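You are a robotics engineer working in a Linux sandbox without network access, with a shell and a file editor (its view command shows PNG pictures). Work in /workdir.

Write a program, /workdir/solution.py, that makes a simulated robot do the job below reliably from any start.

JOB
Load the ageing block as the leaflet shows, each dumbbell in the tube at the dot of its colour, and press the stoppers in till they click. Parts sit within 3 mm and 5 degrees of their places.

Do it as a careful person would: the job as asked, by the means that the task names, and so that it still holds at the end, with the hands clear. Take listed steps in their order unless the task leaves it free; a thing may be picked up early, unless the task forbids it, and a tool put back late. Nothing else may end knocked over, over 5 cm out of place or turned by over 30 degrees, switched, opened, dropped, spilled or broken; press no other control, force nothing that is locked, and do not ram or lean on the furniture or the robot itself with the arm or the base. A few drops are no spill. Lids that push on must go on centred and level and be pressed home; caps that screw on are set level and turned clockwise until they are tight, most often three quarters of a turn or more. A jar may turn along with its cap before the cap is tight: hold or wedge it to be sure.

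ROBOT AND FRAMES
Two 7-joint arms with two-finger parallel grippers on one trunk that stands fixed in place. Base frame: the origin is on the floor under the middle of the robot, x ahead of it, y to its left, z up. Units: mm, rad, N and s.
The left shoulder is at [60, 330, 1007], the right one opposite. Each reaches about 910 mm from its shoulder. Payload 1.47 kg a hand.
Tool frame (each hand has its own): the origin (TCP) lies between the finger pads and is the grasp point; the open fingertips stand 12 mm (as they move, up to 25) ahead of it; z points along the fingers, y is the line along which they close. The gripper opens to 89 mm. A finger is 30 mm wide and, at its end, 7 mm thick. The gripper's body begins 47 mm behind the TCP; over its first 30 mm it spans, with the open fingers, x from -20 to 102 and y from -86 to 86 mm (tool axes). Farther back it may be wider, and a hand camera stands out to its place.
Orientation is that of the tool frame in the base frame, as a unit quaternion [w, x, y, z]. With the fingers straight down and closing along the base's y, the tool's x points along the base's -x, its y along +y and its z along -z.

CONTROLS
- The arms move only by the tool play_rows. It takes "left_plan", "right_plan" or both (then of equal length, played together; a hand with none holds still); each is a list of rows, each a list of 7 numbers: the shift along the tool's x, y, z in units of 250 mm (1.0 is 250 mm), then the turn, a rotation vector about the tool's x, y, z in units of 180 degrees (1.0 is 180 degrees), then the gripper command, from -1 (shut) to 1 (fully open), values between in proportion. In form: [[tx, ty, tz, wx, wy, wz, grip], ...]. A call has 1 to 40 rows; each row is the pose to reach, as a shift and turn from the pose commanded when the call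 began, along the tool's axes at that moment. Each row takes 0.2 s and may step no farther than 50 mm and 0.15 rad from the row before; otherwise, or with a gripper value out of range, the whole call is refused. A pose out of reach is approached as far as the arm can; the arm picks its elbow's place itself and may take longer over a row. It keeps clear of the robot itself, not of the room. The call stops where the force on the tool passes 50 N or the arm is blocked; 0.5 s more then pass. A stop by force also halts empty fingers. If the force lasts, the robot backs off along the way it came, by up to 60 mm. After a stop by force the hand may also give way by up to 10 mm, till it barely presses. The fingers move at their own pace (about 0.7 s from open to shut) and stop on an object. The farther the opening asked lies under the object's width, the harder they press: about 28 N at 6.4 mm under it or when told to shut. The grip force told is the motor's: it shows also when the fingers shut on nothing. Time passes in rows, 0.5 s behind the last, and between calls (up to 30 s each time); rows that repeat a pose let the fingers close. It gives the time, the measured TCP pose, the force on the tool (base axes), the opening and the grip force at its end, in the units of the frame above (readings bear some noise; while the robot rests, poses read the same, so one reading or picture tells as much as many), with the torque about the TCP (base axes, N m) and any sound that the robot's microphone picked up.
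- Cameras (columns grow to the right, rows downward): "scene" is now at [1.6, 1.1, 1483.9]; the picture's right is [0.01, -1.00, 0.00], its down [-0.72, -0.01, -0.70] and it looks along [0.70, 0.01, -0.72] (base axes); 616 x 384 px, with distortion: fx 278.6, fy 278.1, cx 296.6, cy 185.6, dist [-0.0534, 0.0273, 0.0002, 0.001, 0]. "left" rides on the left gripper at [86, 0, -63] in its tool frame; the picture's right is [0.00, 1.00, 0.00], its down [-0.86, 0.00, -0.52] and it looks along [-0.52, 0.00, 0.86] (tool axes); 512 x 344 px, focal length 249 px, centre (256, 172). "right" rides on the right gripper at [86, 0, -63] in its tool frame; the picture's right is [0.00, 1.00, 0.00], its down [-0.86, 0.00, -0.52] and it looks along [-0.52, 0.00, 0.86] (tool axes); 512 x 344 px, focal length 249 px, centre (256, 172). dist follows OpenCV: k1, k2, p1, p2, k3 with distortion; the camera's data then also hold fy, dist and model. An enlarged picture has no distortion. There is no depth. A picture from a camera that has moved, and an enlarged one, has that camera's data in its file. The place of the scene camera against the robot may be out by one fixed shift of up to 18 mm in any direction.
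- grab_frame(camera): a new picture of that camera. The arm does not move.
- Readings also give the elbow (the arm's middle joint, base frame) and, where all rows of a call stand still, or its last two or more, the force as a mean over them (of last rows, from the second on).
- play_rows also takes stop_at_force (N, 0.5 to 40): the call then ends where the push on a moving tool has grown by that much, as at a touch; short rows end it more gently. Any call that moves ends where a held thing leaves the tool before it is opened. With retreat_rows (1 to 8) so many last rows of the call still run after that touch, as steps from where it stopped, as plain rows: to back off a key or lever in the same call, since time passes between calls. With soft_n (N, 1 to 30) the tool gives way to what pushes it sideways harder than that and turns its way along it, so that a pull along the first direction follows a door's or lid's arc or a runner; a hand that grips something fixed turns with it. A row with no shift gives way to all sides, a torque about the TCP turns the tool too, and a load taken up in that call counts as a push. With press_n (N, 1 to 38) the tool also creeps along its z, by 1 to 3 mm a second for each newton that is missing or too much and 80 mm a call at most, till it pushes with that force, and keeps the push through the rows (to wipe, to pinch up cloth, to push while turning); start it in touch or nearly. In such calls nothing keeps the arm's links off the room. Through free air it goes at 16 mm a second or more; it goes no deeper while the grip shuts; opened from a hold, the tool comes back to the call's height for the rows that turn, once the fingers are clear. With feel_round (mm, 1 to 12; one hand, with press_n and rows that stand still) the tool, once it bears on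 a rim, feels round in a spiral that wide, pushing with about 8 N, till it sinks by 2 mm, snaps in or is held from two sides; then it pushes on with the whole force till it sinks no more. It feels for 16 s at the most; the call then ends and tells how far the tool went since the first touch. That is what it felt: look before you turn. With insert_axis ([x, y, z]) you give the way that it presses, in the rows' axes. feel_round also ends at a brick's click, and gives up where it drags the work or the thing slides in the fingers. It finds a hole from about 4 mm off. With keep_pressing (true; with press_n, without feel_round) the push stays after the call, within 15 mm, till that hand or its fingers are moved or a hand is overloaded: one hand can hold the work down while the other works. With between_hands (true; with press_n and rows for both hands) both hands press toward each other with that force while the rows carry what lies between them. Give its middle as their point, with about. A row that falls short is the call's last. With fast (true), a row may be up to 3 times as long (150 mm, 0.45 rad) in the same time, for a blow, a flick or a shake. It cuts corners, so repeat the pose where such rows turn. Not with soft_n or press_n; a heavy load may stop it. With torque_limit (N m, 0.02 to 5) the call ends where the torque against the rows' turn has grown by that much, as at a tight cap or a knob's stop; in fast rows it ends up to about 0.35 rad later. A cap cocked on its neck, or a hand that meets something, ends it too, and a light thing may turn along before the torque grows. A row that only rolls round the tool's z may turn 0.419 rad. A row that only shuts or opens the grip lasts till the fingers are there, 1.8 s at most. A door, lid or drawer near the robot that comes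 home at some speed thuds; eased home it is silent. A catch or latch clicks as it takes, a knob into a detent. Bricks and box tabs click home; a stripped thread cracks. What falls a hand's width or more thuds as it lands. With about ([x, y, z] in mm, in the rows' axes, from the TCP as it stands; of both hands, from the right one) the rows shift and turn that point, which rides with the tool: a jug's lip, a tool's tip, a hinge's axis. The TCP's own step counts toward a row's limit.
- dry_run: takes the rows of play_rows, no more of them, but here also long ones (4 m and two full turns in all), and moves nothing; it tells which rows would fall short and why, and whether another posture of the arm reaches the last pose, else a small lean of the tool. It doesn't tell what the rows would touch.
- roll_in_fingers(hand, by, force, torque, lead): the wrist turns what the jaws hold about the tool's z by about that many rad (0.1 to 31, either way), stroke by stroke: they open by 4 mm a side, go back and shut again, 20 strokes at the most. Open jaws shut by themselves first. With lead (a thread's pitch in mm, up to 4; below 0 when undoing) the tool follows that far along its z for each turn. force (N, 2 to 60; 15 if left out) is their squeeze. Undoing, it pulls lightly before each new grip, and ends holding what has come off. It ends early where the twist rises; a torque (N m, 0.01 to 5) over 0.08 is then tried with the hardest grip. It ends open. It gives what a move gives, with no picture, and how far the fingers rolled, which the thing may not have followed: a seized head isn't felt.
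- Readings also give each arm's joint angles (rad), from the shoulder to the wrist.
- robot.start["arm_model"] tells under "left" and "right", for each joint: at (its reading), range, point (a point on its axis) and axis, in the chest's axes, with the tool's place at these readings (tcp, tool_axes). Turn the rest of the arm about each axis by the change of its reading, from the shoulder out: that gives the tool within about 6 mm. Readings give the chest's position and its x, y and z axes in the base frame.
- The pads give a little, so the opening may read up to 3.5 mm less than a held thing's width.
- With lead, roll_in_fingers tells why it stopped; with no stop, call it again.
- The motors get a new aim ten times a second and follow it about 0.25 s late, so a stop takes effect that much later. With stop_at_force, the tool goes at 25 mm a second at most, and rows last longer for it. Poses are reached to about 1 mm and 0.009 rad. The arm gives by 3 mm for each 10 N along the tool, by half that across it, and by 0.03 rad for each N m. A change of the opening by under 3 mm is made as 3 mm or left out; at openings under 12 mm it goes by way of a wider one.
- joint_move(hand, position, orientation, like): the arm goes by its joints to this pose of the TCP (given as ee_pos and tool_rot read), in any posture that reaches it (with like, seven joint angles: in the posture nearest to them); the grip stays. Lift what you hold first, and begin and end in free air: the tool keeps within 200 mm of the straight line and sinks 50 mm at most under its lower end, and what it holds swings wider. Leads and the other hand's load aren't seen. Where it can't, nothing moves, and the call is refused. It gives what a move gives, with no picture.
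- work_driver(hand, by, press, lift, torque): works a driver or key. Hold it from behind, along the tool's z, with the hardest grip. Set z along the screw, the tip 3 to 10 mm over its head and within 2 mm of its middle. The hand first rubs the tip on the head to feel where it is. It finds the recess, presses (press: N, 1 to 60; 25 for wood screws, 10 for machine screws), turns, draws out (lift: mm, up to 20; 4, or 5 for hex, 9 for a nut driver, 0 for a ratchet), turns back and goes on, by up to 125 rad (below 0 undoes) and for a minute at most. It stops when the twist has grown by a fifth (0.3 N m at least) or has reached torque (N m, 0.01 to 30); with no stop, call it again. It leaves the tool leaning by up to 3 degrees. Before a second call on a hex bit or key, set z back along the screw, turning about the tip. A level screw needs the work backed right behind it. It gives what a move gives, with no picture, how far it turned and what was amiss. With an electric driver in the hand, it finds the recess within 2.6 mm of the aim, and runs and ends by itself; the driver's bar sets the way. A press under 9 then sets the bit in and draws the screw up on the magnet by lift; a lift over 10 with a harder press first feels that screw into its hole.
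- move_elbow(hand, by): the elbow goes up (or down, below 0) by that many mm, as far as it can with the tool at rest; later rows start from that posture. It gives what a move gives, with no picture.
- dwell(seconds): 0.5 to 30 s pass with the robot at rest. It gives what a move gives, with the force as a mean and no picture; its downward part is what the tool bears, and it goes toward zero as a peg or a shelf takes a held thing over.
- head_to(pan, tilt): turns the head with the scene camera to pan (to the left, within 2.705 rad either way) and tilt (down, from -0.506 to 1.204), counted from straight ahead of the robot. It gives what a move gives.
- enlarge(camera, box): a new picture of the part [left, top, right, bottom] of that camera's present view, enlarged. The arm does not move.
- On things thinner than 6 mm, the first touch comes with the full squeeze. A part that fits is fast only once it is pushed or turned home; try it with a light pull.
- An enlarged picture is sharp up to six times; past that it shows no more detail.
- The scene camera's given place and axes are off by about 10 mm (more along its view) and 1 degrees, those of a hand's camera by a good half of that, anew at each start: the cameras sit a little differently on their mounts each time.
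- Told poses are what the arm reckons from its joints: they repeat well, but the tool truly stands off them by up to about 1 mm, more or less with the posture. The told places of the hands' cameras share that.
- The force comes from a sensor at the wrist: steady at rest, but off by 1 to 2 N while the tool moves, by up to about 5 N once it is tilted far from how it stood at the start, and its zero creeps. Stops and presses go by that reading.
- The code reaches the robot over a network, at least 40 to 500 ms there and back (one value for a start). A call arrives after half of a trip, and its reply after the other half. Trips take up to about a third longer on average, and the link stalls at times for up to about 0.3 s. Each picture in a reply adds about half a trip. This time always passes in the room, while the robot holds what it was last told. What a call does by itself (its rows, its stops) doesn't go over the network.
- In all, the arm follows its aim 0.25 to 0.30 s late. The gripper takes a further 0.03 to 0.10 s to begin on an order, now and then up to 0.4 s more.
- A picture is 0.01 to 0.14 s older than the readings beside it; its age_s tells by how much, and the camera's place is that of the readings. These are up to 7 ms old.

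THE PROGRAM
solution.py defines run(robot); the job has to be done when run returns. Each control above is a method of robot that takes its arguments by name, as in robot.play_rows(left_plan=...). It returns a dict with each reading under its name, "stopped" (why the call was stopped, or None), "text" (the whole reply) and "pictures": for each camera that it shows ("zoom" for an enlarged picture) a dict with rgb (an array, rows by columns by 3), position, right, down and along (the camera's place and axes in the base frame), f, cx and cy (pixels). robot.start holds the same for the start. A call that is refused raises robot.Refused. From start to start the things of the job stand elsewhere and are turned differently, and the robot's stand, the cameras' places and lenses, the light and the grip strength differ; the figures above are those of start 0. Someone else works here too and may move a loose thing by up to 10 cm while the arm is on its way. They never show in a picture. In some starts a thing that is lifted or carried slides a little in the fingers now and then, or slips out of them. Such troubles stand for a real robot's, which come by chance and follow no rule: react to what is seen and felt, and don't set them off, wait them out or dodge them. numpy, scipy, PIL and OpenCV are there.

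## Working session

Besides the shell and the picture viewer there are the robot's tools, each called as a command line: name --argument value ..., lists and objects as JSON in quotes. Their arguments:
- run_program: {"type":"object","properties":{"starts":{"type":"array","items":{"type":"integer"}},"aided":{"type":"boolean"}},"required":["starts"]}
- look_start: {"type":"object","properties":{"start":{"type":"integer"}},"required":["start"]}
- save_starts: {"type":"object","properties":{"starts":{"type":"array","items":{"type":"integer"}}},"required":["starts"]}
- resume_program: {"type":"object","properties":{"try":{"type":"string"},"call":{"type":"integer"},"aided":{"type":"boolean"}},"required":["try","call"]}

Start 0 reads:
clock: 0.0
left_ee_pos: [301.6, 649.3, 1114.7]
left_tool_rot: [0.0, -0.002, 1.0, -0.001]
left_contact_force: [0.0, 0.0, 0.0]
left_torque: [0.0, 0.0, 0.0]
left_opening: 88.8
left_finger_force: 0.0
left_joint angles: [-0.476, -0.272, -0.374, 1.878, -0.098, 1.52, 2.313]
left_elbow: [22.9, 332.0, 1302.0]
right_ee_pos: [395.4, -548.7, 1159.6]
right_tool_rot: [-0.001, -0.001, 1.0, -0.001]
right_contact_force: [0.0, 0.0, 0.0]
right_torque: [0.0, 0.0, 0.0]
right_opening: 88.8
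right_finger_force: 0.1
right_joint angles: [-0.883, -0.225, 0.255, 1.714, 0.054, 1.646, 2.512]
right_elbow: [60.1, -309.3, 1304.0]
chest position: [-0.0, 0.1, 1006.8]
chest axes: [[1.0, 0.0, 0.0], [0.0, 1.0, 0.0], [0.0, 0.0, 1.0]]
head pan, tilt: [0.01, 0.803]
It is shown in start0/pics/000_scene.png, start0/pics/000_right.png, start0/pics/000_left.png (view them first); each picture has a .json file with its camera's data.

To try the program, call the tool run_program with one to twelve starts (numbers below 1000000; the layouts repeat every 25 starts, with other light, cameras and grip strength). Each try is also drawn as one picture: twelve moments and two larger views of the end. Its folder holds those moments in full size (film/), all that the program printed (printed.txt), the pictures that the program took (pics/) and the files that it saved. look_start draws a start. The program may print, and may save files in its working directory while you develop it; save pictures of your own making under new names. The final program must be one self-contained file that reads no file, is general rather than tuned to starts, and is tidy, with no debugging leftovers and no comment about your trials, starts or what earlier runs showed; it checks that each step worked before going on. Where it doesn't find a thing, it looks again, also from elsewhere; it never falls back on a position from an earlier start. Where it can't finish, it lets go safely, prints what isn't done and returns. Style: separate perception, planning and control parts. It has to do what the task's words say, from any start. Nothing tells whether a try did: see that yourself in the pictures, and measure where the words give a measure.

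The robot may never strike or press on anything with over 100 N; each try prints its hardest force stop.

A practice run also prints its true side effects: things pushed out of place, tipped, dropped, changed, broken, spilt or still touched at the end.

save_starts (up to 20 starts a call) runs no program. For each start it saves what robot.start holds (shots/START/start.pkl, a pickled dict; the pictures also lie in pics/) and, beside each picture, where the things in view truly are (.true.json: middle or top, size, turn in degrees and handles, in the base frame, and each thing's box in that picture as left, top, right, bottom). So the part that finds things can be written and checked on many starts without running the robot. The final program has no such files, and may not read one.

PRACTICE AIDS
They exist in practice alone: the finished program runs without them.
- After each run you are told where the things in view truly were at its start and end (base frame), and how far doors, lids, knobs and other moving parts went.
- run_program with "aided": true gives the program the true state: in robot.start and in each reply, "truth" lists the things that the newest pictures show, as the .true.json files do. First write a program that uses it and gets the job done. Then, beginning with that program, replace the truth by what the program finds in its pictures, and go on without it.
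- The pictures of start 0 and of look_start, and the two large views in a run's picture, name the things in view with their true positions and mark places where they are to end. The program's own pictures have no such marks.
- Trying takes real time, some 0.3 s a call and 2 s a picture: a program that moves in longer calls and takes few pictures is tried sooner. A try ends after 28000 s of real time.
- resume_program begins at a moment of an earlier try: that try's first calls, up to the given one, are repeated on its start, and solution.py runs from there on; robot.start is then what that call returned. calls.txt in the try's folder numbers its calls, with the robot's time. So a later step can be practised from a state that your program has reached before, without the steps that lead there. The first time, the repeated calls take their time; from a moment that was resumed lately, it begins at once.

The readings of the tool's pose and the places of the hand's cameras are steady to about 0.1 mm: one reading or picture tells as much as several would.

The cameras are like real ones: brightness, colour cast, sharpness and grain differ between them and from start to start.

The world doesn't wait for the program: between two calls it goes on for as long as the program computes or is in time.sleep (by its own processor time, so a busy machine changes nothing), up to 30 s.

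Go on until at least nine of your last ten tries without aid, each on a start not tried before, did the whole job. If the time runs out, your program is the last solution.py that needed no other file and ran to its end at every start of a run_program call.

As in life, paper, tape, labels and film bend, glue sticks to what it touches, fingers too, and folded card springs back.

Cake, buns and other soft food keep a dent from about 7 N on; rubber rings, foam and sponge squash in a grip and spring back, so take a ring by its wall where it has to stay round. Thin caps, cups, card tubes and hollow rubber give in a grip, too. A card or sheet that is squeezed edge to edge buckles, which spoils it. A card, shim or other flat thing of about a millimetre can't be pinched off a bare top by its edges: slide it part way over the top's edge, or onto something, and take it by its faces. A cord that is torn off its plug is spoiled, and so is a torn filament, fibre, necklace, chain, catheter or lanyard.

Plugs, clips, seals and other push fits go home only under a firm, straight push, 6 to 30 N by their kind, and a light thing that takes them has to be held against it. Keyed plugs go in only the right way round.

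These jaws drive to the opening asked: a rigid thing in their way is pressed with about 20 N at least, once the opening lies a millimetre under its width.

```bash
cd /workdir; ls -laR . | head -50; cat start0/pics/*.json; nproc; free -g
```

```text
.:
total 16
drwxr-xr-x  4 agent agent 4096 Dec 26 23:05 .
drwxr-xr-x 22 root  root  4096 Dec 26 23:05 ..
drwxr-xr-x  2 agent agent 4096 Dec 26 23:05 pics
drwxr-xr-x  3 agent agent 4096 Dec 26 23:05 start0

./pics:
total 8
drwxr-xr-x 2 agent agent 4096 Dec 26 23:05 .
drwxr-xr-x 4 agent agent 4096 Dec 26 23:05 ..

./start0:
total 12
drwxr-xr-x 3 agent agent 4096 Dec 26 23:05 .
drwxr-xr-x 4 agent agent 4096 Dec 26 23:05 ..
drwxr-xr-x 2 agent agent 4096 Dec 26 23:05 pics

./start0/pics:
total 844
drwxr-xr-x 2 agent agent   4096 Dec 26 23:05 .
drwxr-xr-x 3 agent agent   4096 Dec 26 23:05 ..
-rw-r--r-- 1 agent agent    195 Jan  1  1970 000_left.json
-rw-r--r-- 1 agent agent 230796 Jan  1  1970 000_left.png
-rw-r--r-- 1 agent agent    195 Jan  1  1970 000_right.json
-rw-r--r-- 1 agent agent 238037 Jan  1  1970 000_right.png
-rw-r--r-- 1 agent agent    269 Jan  1  1970 000_scene.json
-rw-r--r-- 1 agent agent 367810 Jan  1  1970 000_scene.png
{"position": [214.7, 649.0, 1177.8], "right": [-0.0039, 1.0, -0.0026], "down": [0.8561, 0.0047, 0.5169], "along": [0.5169, -0.0002, -0.8561], "f": 248.7, "cx": 256.0, "cy": 172.0, "age_s": 0.047}{"position": [308.2, -549.0, 1223.6], "right": [-0.002, 1.0, -0.0032], "down": [0.8565, 0.0034, 0.5162], "along": [0.5162, -0.0017, -0.8565], "f": 248.7, "cx": 256.0, "cy": 172.0, "age_s": 0.039}{"position": [1.6, 1.1, 1483.9], "right": [0.0104, -0.9999, 0.0], "down": [-0.7189, -0.0075, -0.6951], "along": [0.6951, 0.0072, -0.7189], "f": 278.6, "cx": 296.6, "cy": 185.6, "fy": 278.1, "dist": [-0.0534, 0.0273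, 0.0002, 0.001, 0], "model": "radial", "age_s": 0.048}2
               total        used        free      shared  buff/cache   available
Mem:               3           0           3           0           0           3
Swap:              0           0           0
```

View /workdir/start0/pics/000_scene.png

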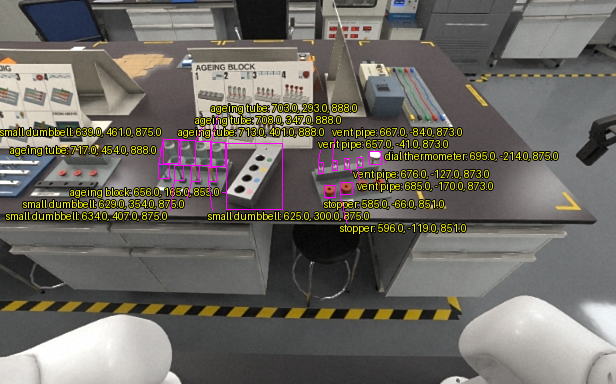

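View /workdir/start0/pics/000_right.png

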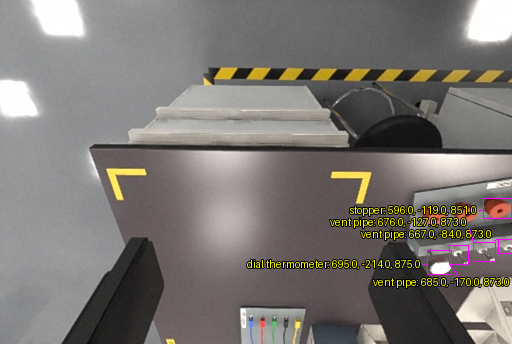

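View /workdir/start0/pics/000_left.png

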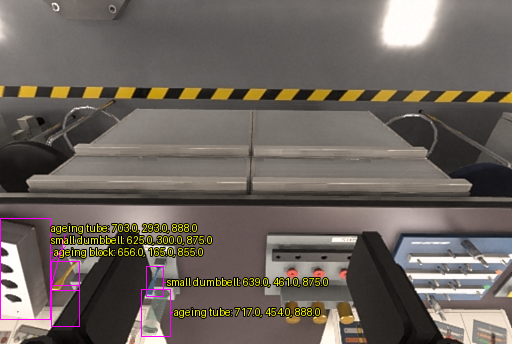

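save_starts --starts '[0,1,2,3,4,5,6,7,8,9,10,11]'

```text
shots/0: start.pkl, pics/000_scene.true.json, pics/000_right.true.json, pics/000_left.true.json
shots/1: start.pkl, pics/000_scene.true.json, pics/000_right.true.json, pics/000_left.true.json
shots/2: start.pkl, pics/000_scene.true.json, pics/000_right.true.json, pics/000_left.true.json
shots/3: start.pkl, pics/000_scene.true.json, pics/000_right.true.json, pics/000_left.true.json
shots/4: start.pkl, pics/000_scene.true.json, pics/000_right.true.json, pics/000_left.true.json
shots/5: start.pkl, pics/000_scene.true.json, pics/000_right.true.json, pics/000_left.true.json
shots/6: start.pkl, pics/000_scene.true.json, pics/000_right.true.json, pics/000_left.true.json
shots/7: start.pkl, pics/000_scene.true.json, pics/000_right.true.json, pics/000_left.true.json
shots/8: start.pkl, pics/000_scene.true.json, pics/000_right.true.json, pics/000_left.true.json
shots/9: start.pkl, pics/000_scene.true.json, pics/000_right.true.json, pics/000_left.true.json
shots/10: start.pkl, pics/000_scene.true.json, pics/000_right.true.json, pics/000_left.true.json
shots/11: start.pkl, pics/000_scene.true.json, pics/000_right.true.json, pics/000_left.true.json
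```

look_start --start 0

```text
clock: 0.0
left_ee_pos: [301.6, 649.3, 1114.7]
left_tool_rot: [0.0, -0.002, 1.0, -0.001]
left_contact_force: [0.0, 0.0, 0.0]
left_torque: [0.0, 0.0, 0.0]
left_opening: 88.8
left_finger_force: 0.0
left_joint angles: [-0.476, -0.272, -0.374, 1.878, -0.098, 1.52, 2.313]
left_elbow: [22.9, 332.0, 1302.0]
right_ee_pos: [395.4, -548.7, 1159.6]
right_tool_rot: [-0.001, -0.001, 1.0, -0.001]
right_contact_force: [0.0, 0.0, 0.0]
right_torque: [0.0, 0.0, 0.0]
right_opening: 88.8
right_finger_force: 0.1
right_joint angles: [-0.883, -0.225, 0.255, 1.714, 0.054, 1.646, 2.512]
right_elbow: [60.1, -309.3, 1304.0]
chest position: [-0.0, 0.1, 1006.8]
chest axes: [[1.0, 0.0, 0.0], [0.0, 1.0, 0.0], [0.0, 0.0, 1.0]]
head pan, tilt: [0.01, 0.803]
pictures: runs/002_start0/pics/000_scene.png, runs/002_start0/pics/000_right.png, runs/002_start0/pics/000_left.png
```

```bash
cd /workdir; cat shots/0/pics/000_scene.true.json; echo; python3 -c "
import pickle,pprint
s=pickle.load(open('shots/0/start.pkl','rb'))
for k,v in s.items():
    if k=='pictures':
        for c,p in v.items(): print(c,{a:(b.shape if a=='rgb' else b) for a,b in p.items()})
    else: print(k,repr(v))
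"; python3 -V; python3 -c "import cv2,scipy,numpy;print(cv2.__version__,scipy.__version__,numpy.__version__)"; pip list 2>/dev/null
```

```text
{"time_s": 0.0, "things": [{"name": "ageing block", "centre": [656.0, 165.0, 855.0], "size": [250.0, 80.0, 50.0], "yaw": -18.0, "tilt": 0, "foot_top_z": [830.0, 880.0], "box": [226, 143, 282, 209]}, {"name": "ageing tube", "centre": [717.0, 454.0, 888.0], "size": [30.0, 30.0, 100.0], "yaw": -95.0, "tilt": 0, "foot_top_z": [838.0, 938.0], "box": [163, 139, 180, 163]}, {"name": "small dumbbell", "centre": [629.0, 354.0, 875.0], "size": [12.0, 3.0, 75.0], "yaw": -95.0, "tilt": 0, "foot_top_z": [838.0, 913.0], "box": [191, 165, 199, 181]}, {"name": "vent pipe", "centre": [657.0, -41.0, 873.0], "size": [15.0, 15.0, 65.0], "yaw": -78.0, "tilt": 0, "foot_top_z": [841.0, 906.0], "box": [318, 162, 323, 173]}, {"name": "ageing tube", "centre": [713.0, 401.0, 888.0], "size": [30.0, 30.0, 100.0], "yaw": -95.0, "tilt": 0, "foot_top_z": [838.0, 938.0], "box": [178, 140, 195, 165]}, {"name": "small dumbbell", "centre": [639.0, 461.0, 875.0], "size": [12.0, 3.0, 75.0], "yaw": -95.0, "tilt": 0, "foot_top_z": [838.0, 913.0], "box": [158, 164, 169, 178]}, {"name": "vent pipe", "centre": [667.0, -84.0, 873.0], "size": [15.0, 15.0, 65.0], "yaw": -78.0, "tilt": 0, "foot_top_z": [841.0, 906.0], "box": [332, 160, 337, 170]}, {"name": "ageing tube", "centre": [708.0, 347.0, 888.0], "size": [30.0, 30.0, 100.0], "yaw": -95.0, "tilt": 0, "foot_top_z": [838.0, 938.0], "box": [195, 141, 210, 165]}, {"name": "small dumbbell", "centre": [625.0, 300.0, 875.0], "size": [12.0, 3.0, 75.0], "yaw": -95.0, "tilt": 0, "foot_top_z": [838.0, 913.0], "box": [208, 167, 216, 181]}, {"name": "vent pipe", "centre": [676.0, -127.0, 873.0], "size": [15.0, 15.0, 65.0], "yaw": -78.0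, "tilt": 0, "foot_top_z": [841.0, 906.0], "box": [344, 158, 349, 169]}, {"name": "ageing tube", "centre": [703.0, 293.0, 888.0], "size": [30.0, 30.0, 100.0], "yaw": -95.0, "tilt": 0, "foot_top_z": [838.0, 938.0], "box": [211, 142, 225, 166]}, {"name": "small dumbbell", "centre": [634.0, 407.0, 875.0], "size": [12.0, 3.0, 75.0], "yaw": -95.0, "tilt": 0, "foot_top_z": [838.0, 913.0], "box": [174, 165, 183, 180]}, {"name": "vent pipe", "centre": [685.0, -170.0, 873.0], "size": [15.0, 15.0, 65.0], "yaw": -78.0, "tilt": 0, "foot_top_z": [841.0, 906.0], "box": [357, 157, 362, 167]}, {"name": "dial thermometer", "centre": [695.0, -214.0, 875.0], "size": [36.0, 36.0, 73.0], "yaw": -78.0, "tilt": 2, "foot_top_z": [837.0, 912.0], "box": [369, 151, 381, 164]}, {"name": "stopper", "centre": [585.0, -66.0, 851.0], "size": [34.0, 34.0, 26.0], "yaw": -78.0, "tilt": 0, "foot_top_z": [838.0, 864.0], "box": [324, 185, 335, 197]}, {"name": "stopper", "centre": [596.0, -119.0, 851.0], "size": [34.0, 34.0, 26.0], "yaw": -78.0, "tilt": 0, "foot_top_z": [838.0, 864.0], "box": [340, 182, 352, 194]}]}
stopped None
text 'clock: 0.0\nleft_ee_pos: [301.6, 649.3, 1114.7]\nleft_tool_rot: [0.0, -0.002, 1.0, -0.001]\nleft_contact_force: [0.0, 0.0, 0.0]\nleft_torque: [0.0, 0.0, 0.0]\nleft_opening: 88.8\nleft_finger_force: 0.0\nleft_joint angles: [-0.476, -0.272, -0.374, 1.878, -0.098, 1.52, 2.313]\nleft_elbow: [22.9, 332.0, 1302.0]\nright_ee_pos: [395.4, -548.7, 1159.6]\nright_tool_rot: [-0.001, -0.001, 1.0, -0.001]\nright_contact_force: [0.0, 0.0, 0.0]\nright_torque: [0.0, 0.0, 0.0]\nright_opening: 88.8\nright_finger_force: 0.1\nright_joint angles: [-0.883, -0.225, 0.255, 1.714, 0.054, 1.646, 2.512]\nright_elbow: [60.1, -309.3, 1304.0]\nchest position: [-0.0, 0.1, 1006.8]\nchest axes: [[1.0, 0.0, 0.0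], [0.0, 1.0, 0.0], [0.0, 0.0, 1.0]]\nhead pan, tilt: [0.01, 0.803]'
clock 0.0
left_ee_pos [301.6, 649.3, 1114.7]
left_tool_rot [0.0, -0.002, 1.0, -0.001]
left_contact_force [0.0, 0.0, 0.0]
left_torque [0.0, 0.0, 0.0]
left_opening 88.8
left_finger_force 0.0
left_joint angles [-0.476, -0.272, -0.374, 1.878, -0.098, 1.52, 2.313]
left_elbow [22.9, 332.0, 1302.0]
right_ee_pos [395.4, -548.7, 1159.6]
right_tool_rot [-0.001, -0.001, 1.0, -0.001]
right_contact_force [0.0, 0.0, 0.0]
right_torque [0.0, 0.0, 0.0]
right_opening 88.8
right_finger_force 0.1
right_joint angles [-0.883, -0.225, 0.255, 1.714, 0.054, 1.646, 2.512]
right_elbow [60.1, -309.3, 1304.0]
chest position [-0.0, 0.1, 1006.8]
chest axes [[1.0, 0.0, 0.0], [0.0, 1.0, 0.0], [0.0, 0.0, 1.0]]
head pan, tilt [0.01, 0.803]
scene {'position': array([1.6000e+00, 1.1000e+00, 1.4839e+03]), 'right': array([ 0.0104, -0.9999,  0.    ]), 'down': array([-0.7189, -0.0075, -0.6951]), 'along': array([ 0.6951,  0.0072, -0.7189]), 'f': 278.6, 'cx': 296.6, 'cy': 185.6, 'fy': 278.1, 'dist': array([-0.0534,  0.0273,  0.0002,  0.001 ,  0.    ]), 'model': 'radial', 'age_s': 0.048, 'rgb': (384, 616, 3)}
right {'position': array([ 308.2, -549. , 1223.6]), 'right': array([-0.002 ,  1.    , -0.0032]), 'down': array([0.8565, 0.0034, 0.5162]), 'along': array([ 0.5162, -0.0017, -0.8565]), 'f': 248.7, 'cx': 256.0, 'cy': 172.0, 'age_s': 0.039, 'rgb': (344, 512, 3)}
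left {'position': array([ 214.7,  649. , 1177.8]), 'right': array([-0.0039,  1.    , -0.0026]), 'down': array([0.8561, 0.0047, 0.5169]), 'along': array([ 5.169e-01, -2.000e-04, -8.561e-01]), 'f': 248.7, 'cx': 256.0, 'cy': 172.0, 'age_s': 0.047, 'rgb': (344, 512, 3)}
arm_model {'left': {'at': [-0.47665, -0.27192, -0.37298, 1.87728, -0.09809, 1.51983, 2.31291], 'range': [[-3.05433, 3.05433], [-2.02458, 2.05949], [-3.05433, 3.05433], [-0.05236, 3.15905], [-3.05433, 3.05433], [-1.65806, 3.10669], [-3.05433, 3.05433]], 'point': [[60.0, 330.0, 0.0], [60.0, 330.0, 0.0], [-9.9, 293.9, 282.2], [23.1, 332.5, 295.4], [250.6, 593.4, 354.5], [250.6, 593.4, 354.5], [301.7, 649.5, 257.5]], 'axis': [[0.0, 0.0, -1.0], [-0.4588, 0.8886, 0.0], [0.2387, 0.1232, -0.9632], [-0.7391, 0.6665, -0.0979], [-0.6726, -0.7382, 0.0521], [-0.7392, 0.6735, -0.0001], [0.0007, 0.001, 1.0]], 'slides': [False, False, False, False, False, False, False], 'tcp': [301.6, 649.3, 107.7], 'tool_axes': [[-1.0, -0.0032, 0.0007], [-0.0032, 1.0, -0.001], [-0.0007, -0.001, -1.0]]}, 'right': {'at': [-0.88279, -0.22497, 0.25534, 1.71444, 0.05445, 1.64515, 2.51066], 'range': [[-3.05433, 3.05433], [-2.02458, 2.05949], [-3.05433, 3.05433], [-0.05236, 3.15905], [-3.05433, 3.05433], [-1.65806, 3.10669], [-3.05433, 3.05433]], 'point': [[60.0, -330.0, 0.0], [60.0, -330.0, 0.0], [18.5, -279.5, 285.6], [60.2, -309.4, 296.9], [334.3, -503.5, 399.5], [334.3, -503.5, 399.5], [395.6, -548.4, 302.5]], 'axis': [[0.0, 0.0, 1.0], [0.7725, 0.635, 0.0], [-0.1416, 0.1723, 0.9748], [0.5911, 0.8046, -0.0563], [0.8062, -0.587, 0.0741], [0.5888, 0.8083, -0.002], [-0.0013, -0.0015, -1.0]], 'slides': [False, False, False, False, False, False, False], 'tcp': [395.4, -548.6, 152.7], 'tool_axes': [[-1.0, -0.0014, 0.0013], [-0.0014, 1.0, -0.0015], [-0.0013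, -0.0015, -1.0]]}}
Python 3.13.15
4.12.0 1.16.1 2.3.5
```

```bash
cd /workdir; cat > tools_sheet.py <<'E'
import sys,cv2,numpy as np
def sheet(files,out,cols=2,scale=1.0):
    ims=[cv2.imread(f) for f in files]
    h=max(i.shape[0] for i in ims);w=max(i.shape[1] for i in ims)
    rows=(len(ims)+cols-1)//cols
    S=np.zeros((rows*h,cols*w,3),np.uint8)
    for k,i in enumerate(ims):
        S[k//cols*h:k//cols*h+i.shape[0],k%cols*w:k%cols*w+i.shape[1]]=i
    if scale!=1: S=cv2.resize(S,None,fx=scale,fy=scale,interpolation=cv2.INTER_AREA if scale<1 else cv2.INTER_CUBIC)
    cv2.imwrite(out,S)
if __name__=='__main__':
    sheet(sys.argv[4:],sys.argv[1],int(sys.argv[2]),float(sys.argv[3]))
E
python3 tools_sheet.py pics/s.png 3 1 shots/{0,1,2,3,4,5,6,7,8,9,10,11}/pics/000_scene.png
cat > solution.py <<'E'
def run(robot):
    for box in ([185,50,320,155],[150,125,290,215],[300,135,400,215],[190,65,255,110],[250,65,315,110],[190,100,255,150],[250,100,315,150]):
        r=robot.enlarge(camera="scene",box=box)
        print(r["text"]); print({k:(v.shape if k=='rgb' else v) for k,v in r["pictures"]["zoom"].items()})
E
```

```text
(no output)
```

run_program --starts '[0]'

```text
start 0: the program ran to its end; ended at 2 s after 7 calls; force stops 0; side effects: none; picture: runs/003_start0/film.png
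truly, at the start (base frame, mm): ageing block middle [656.0, 165.0, 855.0], turned -18.0 degrees; ageing tube middle [717.0, 454.0, 888.0], turned -95.0 degrees; small dumbbell middle [629.0, 354.0, 875.0], turned -95.0 degrees; vent pipe middle [657.0, -41.0, 873.0], turned -78.0 degrees; ageing tube middle [713.0, 401.0, 888.0], turned -95.0 degrees; small dumbbell middle [639.0, 461.0, 875.0], turned -95.0 degrees; vent pipe middle [667.0, -84.0, 873.0], turned -78.0 degrees; ageing tube middle [708.0, 347.0, 888.0], turned -95.0 degrees; small dumbbell middle [625.0, 300.0, 875.0], turned -95.0 degrees; vent pipe middle [676.0, -127.0, 873.0], turned -78.0 degrees; ageing tube middle [703.0, 293.0, 888.0], turned -95.0 degrees; small dumbbell middle [634.0, 407.0, 875.0], turned -95.0 degrees; vent pipe middle [685.0, -170.0, 873.0], turned -78.0 degrees; dial thermometer middle [695.0, -214.0, 875.0], turned -78.0 degrees; stopper middle [585.0, -66.0, 851.0], turned -78.0 degrees; stopper middle [596.0, -119.0, 851.0], turned -78.0 degrees
truly, at the end (base frame, mm): ageing block middle [656.0, 165.0, 855.0], turned -18.0 degrees; ageing tube middle [717.0, 454.0, 888.0], turned -95.0 degrees; small dumbbell middle [629.0, 354.0, 875.0], turned -95.0 degrees; vent pipe middle [657.0, -41.0, 873.0], turned -78.0 degrees; ageing tube middle [713.0, 401.0, 888.0], turned -95.0 degrees; small dumbbell middle [639.0, 461.0, 875.0], turned -95.0 degrees; vent pipe middle [667.0, -84.0, 873.0], turned -78.0 degrees; ageing tube middle [708.0, 347.0, 888.0], turned -95.0 degrees; small dumbbell middle [625.0, 300.0, 875.0], turned -95.0 degrees; vent pipe middle [676.0, -127.0, 873.0], turned -78.0 degrees; ageing tube middle [703.0, 293.0, 888.0], turned -95.0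 degrees; small dumbbell middle [634.0, 407.0, 875.0], turned -95.0 degrees; vent pipe middle [685.0, -170.0, 873.0], turned -78.0 degrees; dial thermometer middle [695.0, -214.0, 875.0], turned -78.0 degrees; stopper middle [585.0, -66.0, 851.0], turned -78.0 degrees; stopper middle [596.0, -119.0, 851.0], turned -78.0 degrees
3.57 times; it has an f, cx and cy of its own
{'position': array([1.6000e+00, 1.1000e+00, 1.4839e+03]), 'right': array([ 0.0104, -0.9999,  0.    ]), 'down': array([-0.7189, -0.0075, -0.6951]), 'along': array([ 0.6951,  0.0072, -0.7189]), 'f': 995.9, 'cx': 469.1, 'cy': 494.6, 'age_s': 0.022, 'rgb': (385, 616, 3)}
4.20 times; it has an f, cx and cy of its own
{'position': array([1.6000e+00, 1.1000e+00, 1.4839e+03]), 'right': array([ 0.0104, -0.9999,  0.    ]), 'down': array([-0.7189, -0.0075, -0.6951]), 'along': array([ 0.6951,  0.0072, -0.7189]), 'f': 1171.2, 'cx': 635.0, 'cy': 259.5, 'age_s': 0.04, 'rgb': (385, 616, 3)}
4.77 times; it has an f, cx and cy of its own
{'position': array([1.6000e+00, 1.1000e+00, 1.4839e+03]), 'right': array([ 0.0104, -0.9999,  0.    ]), 'down': array([-0.7189, -0.0075, -0.6951]), 'along': array([ 0.6951,  0.0072, -0.7189]), 'f': 1328.2, 'cx': 51.6, 'cy': 243.4, 'age_s': 0.024, 'rgb': (385, 616, 3)}
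8.25 times; it has an f, cx and cy of its own
{'position': array([1.6000e+00, 1.1000e+00, 1.4839e+03]), 'right': array([ 0.0104, -0.9999,  0.    ]), 'down': array([-0.7189, -0.0075, -0.6951]), 'along': array([ 0.6951,  0.0072, -0.7189]), 'f': 2299.6, 'cx': 928.3, 'cy': 1013.4, 'age_s': 0.026, 'rgb': (385, 616, 3)}
8.35 times; it has an f, cx and cy of its own
{'position': array([1.6000e+00, 1.1000e+00, 1.4839e+03]), 'right': array([ 0.0104, -0.9999,  0.    ]), 'down': array([-0.7189, -0.0075, -0.6951]), 'along': array([ 0.6951,  0.0072, -0.7189]), 'f': 2325.1, 'cx': 427.5, 'cy': 1019.7, 'age_s': 0.037, 'rgb': (385, 616, 3)}
7.54 times; it has an f, cx and cy of its own
{'position': array([1.6000e+00, 1.1000e+00, 1.4839e+03]), 'right': array([ 0.0104, -0.9999,  0.    ]), 'down': array([-0.7189, -0.0075, -0.6951]), 'along': array([ 0.6951,  0.0072, -0.7189]), 'f': 2099.9, 'cx': 872.2, 'cy': 654.2, 'age_s': 0.029, 'rgb': (385, 616, 3)}
7.61 times; it has an f, cx and cy of its own
{'position': array([1.6000e+00, 1.1000e+00, 1.4839e+03]), 'right': array([ 0.0104, -0.9999,  0.    ]), 'down': array([-0.7189, -0.0075, -0.6951]), 'along': array([ 0.6951,  0.0072, -0.7189]), 'f': 2121.2, 'cx': 416.3, 'cy': 657.0, 'age_s': 0.02, 'rgb': (385, 616, 3)}
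```

View /workdir/pics/s.png

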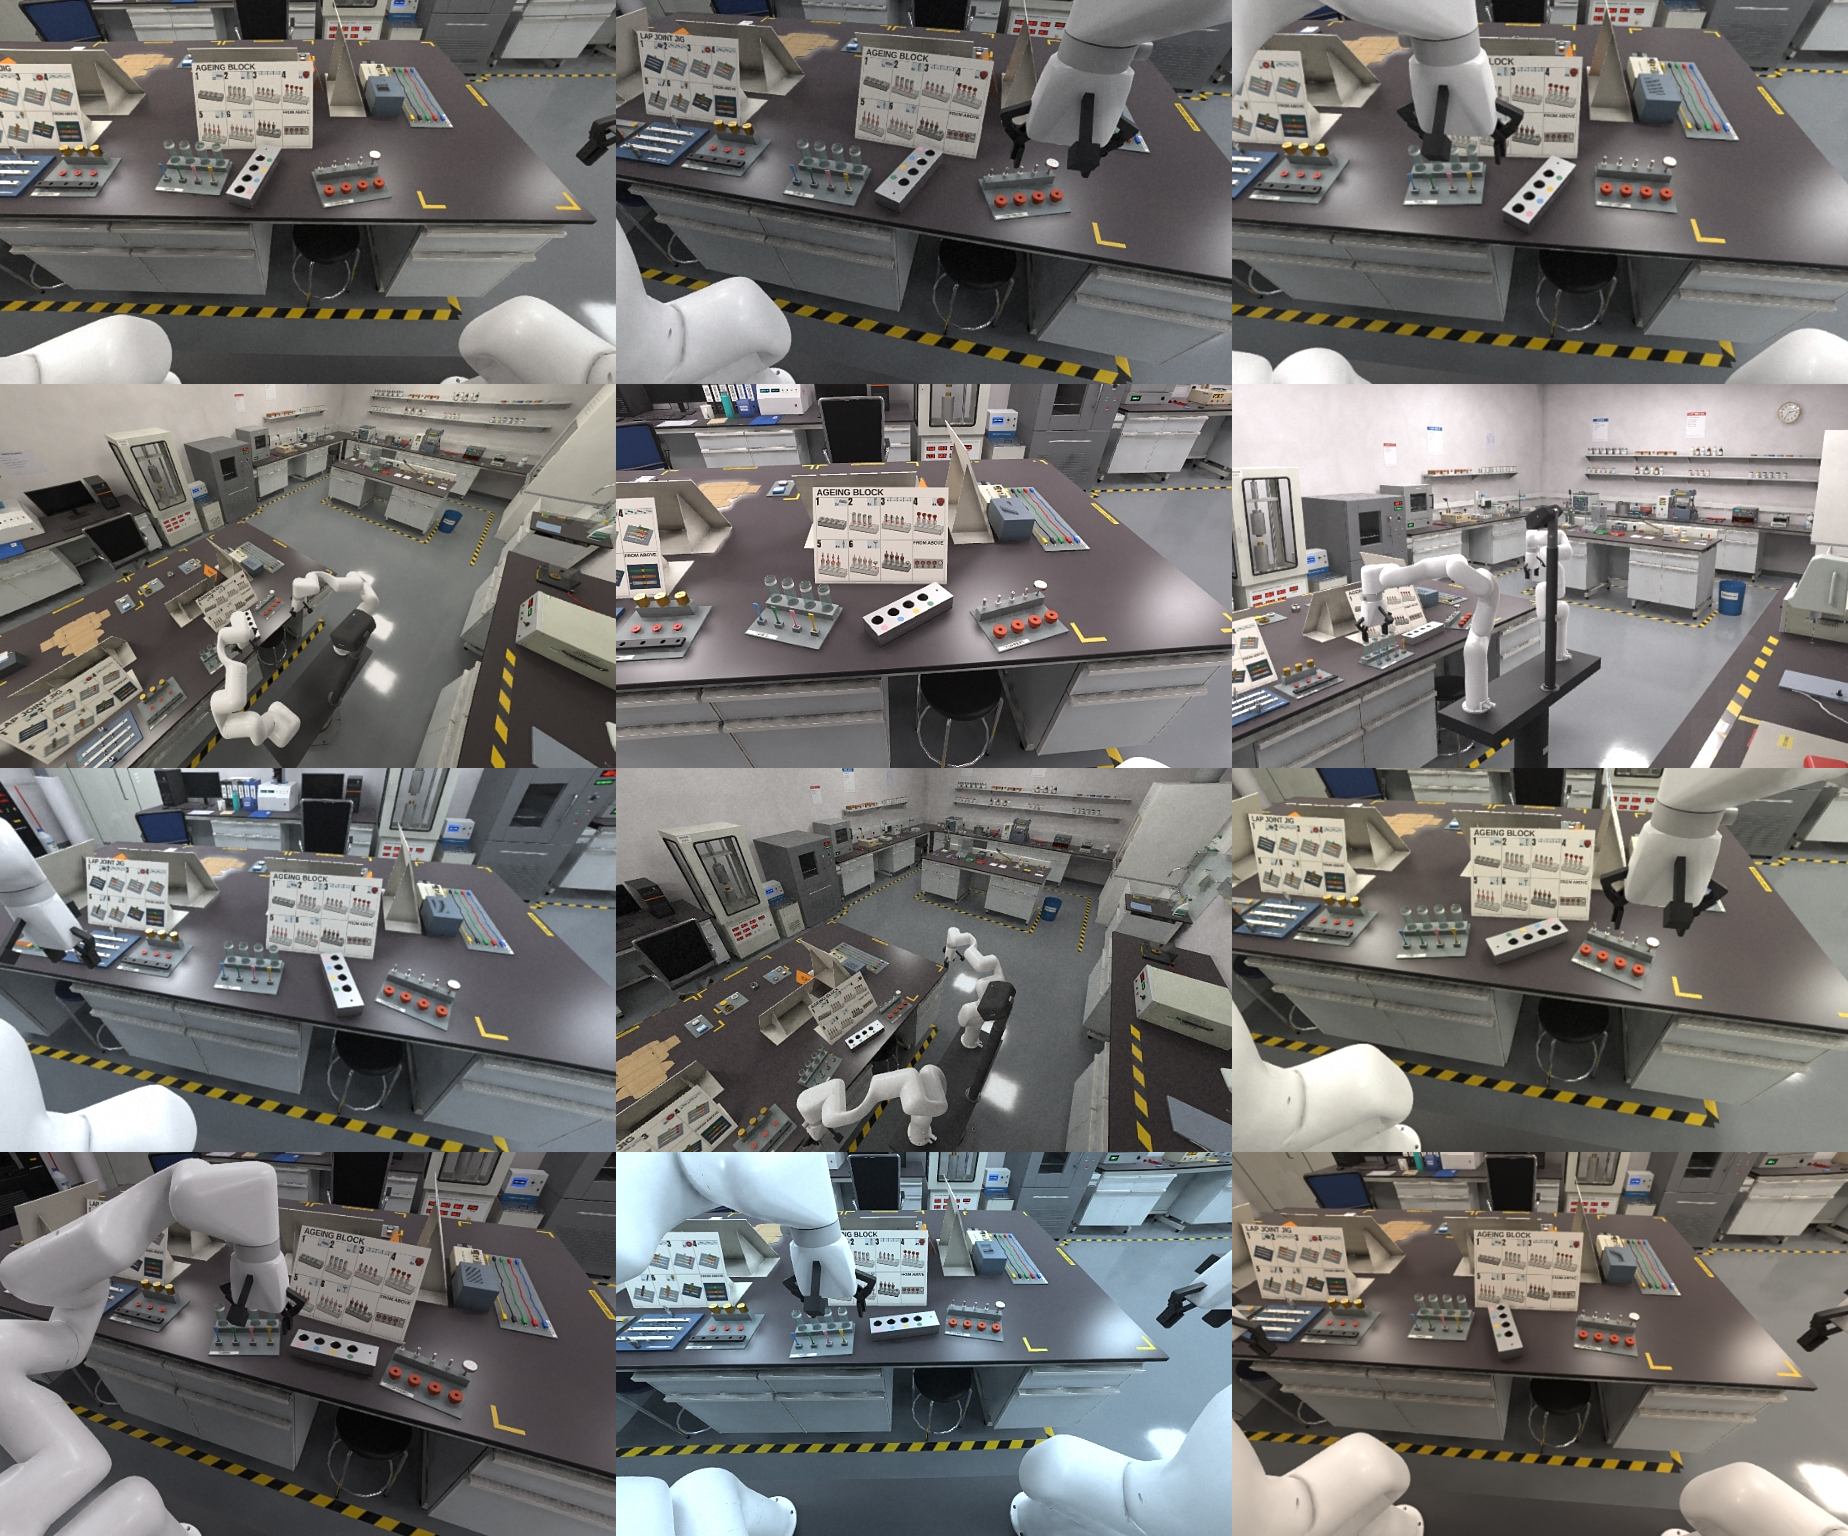

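```bash
cd /workdir; ls runs/003_start0 runs/003_start0/pics; cat runs/003_start0/calls.txt; python3 tools_sheet.py pics/s.png 2 1.4 runs/003_start0/pics/00[4-7]*.png;  python3 tools_sheet.py pics/s2.png 2 1.4 runs/003_start0/pics/00[1-3]*.png
```

```text
runs/003_start0:
calls.txt
film
film.png
pics
printed.txt
solution.py

runs/003_start0/pics:
000_left.json
000_left.png
000_right.json
000_right.png
000_scene.json
000_scene.png
001_zoom.json
001_zoom.png
002_zoom.json
002_zoom.png
003_zoom.json
003_zoom.png
004_zoom.json
004_zoom.png
005_zoom.json
005_zoom.png
006_zoom.json
006_zoom.png
007_zoom.json
007_zoom.png
1 0.1 s enlarge
2 0.4 s enlarge
3 0.6 s enlarge
4 0.9 s enlarge
5 1.2 s enlarge
6 1.5 s enlarge
7 1.8 s enlarge
```

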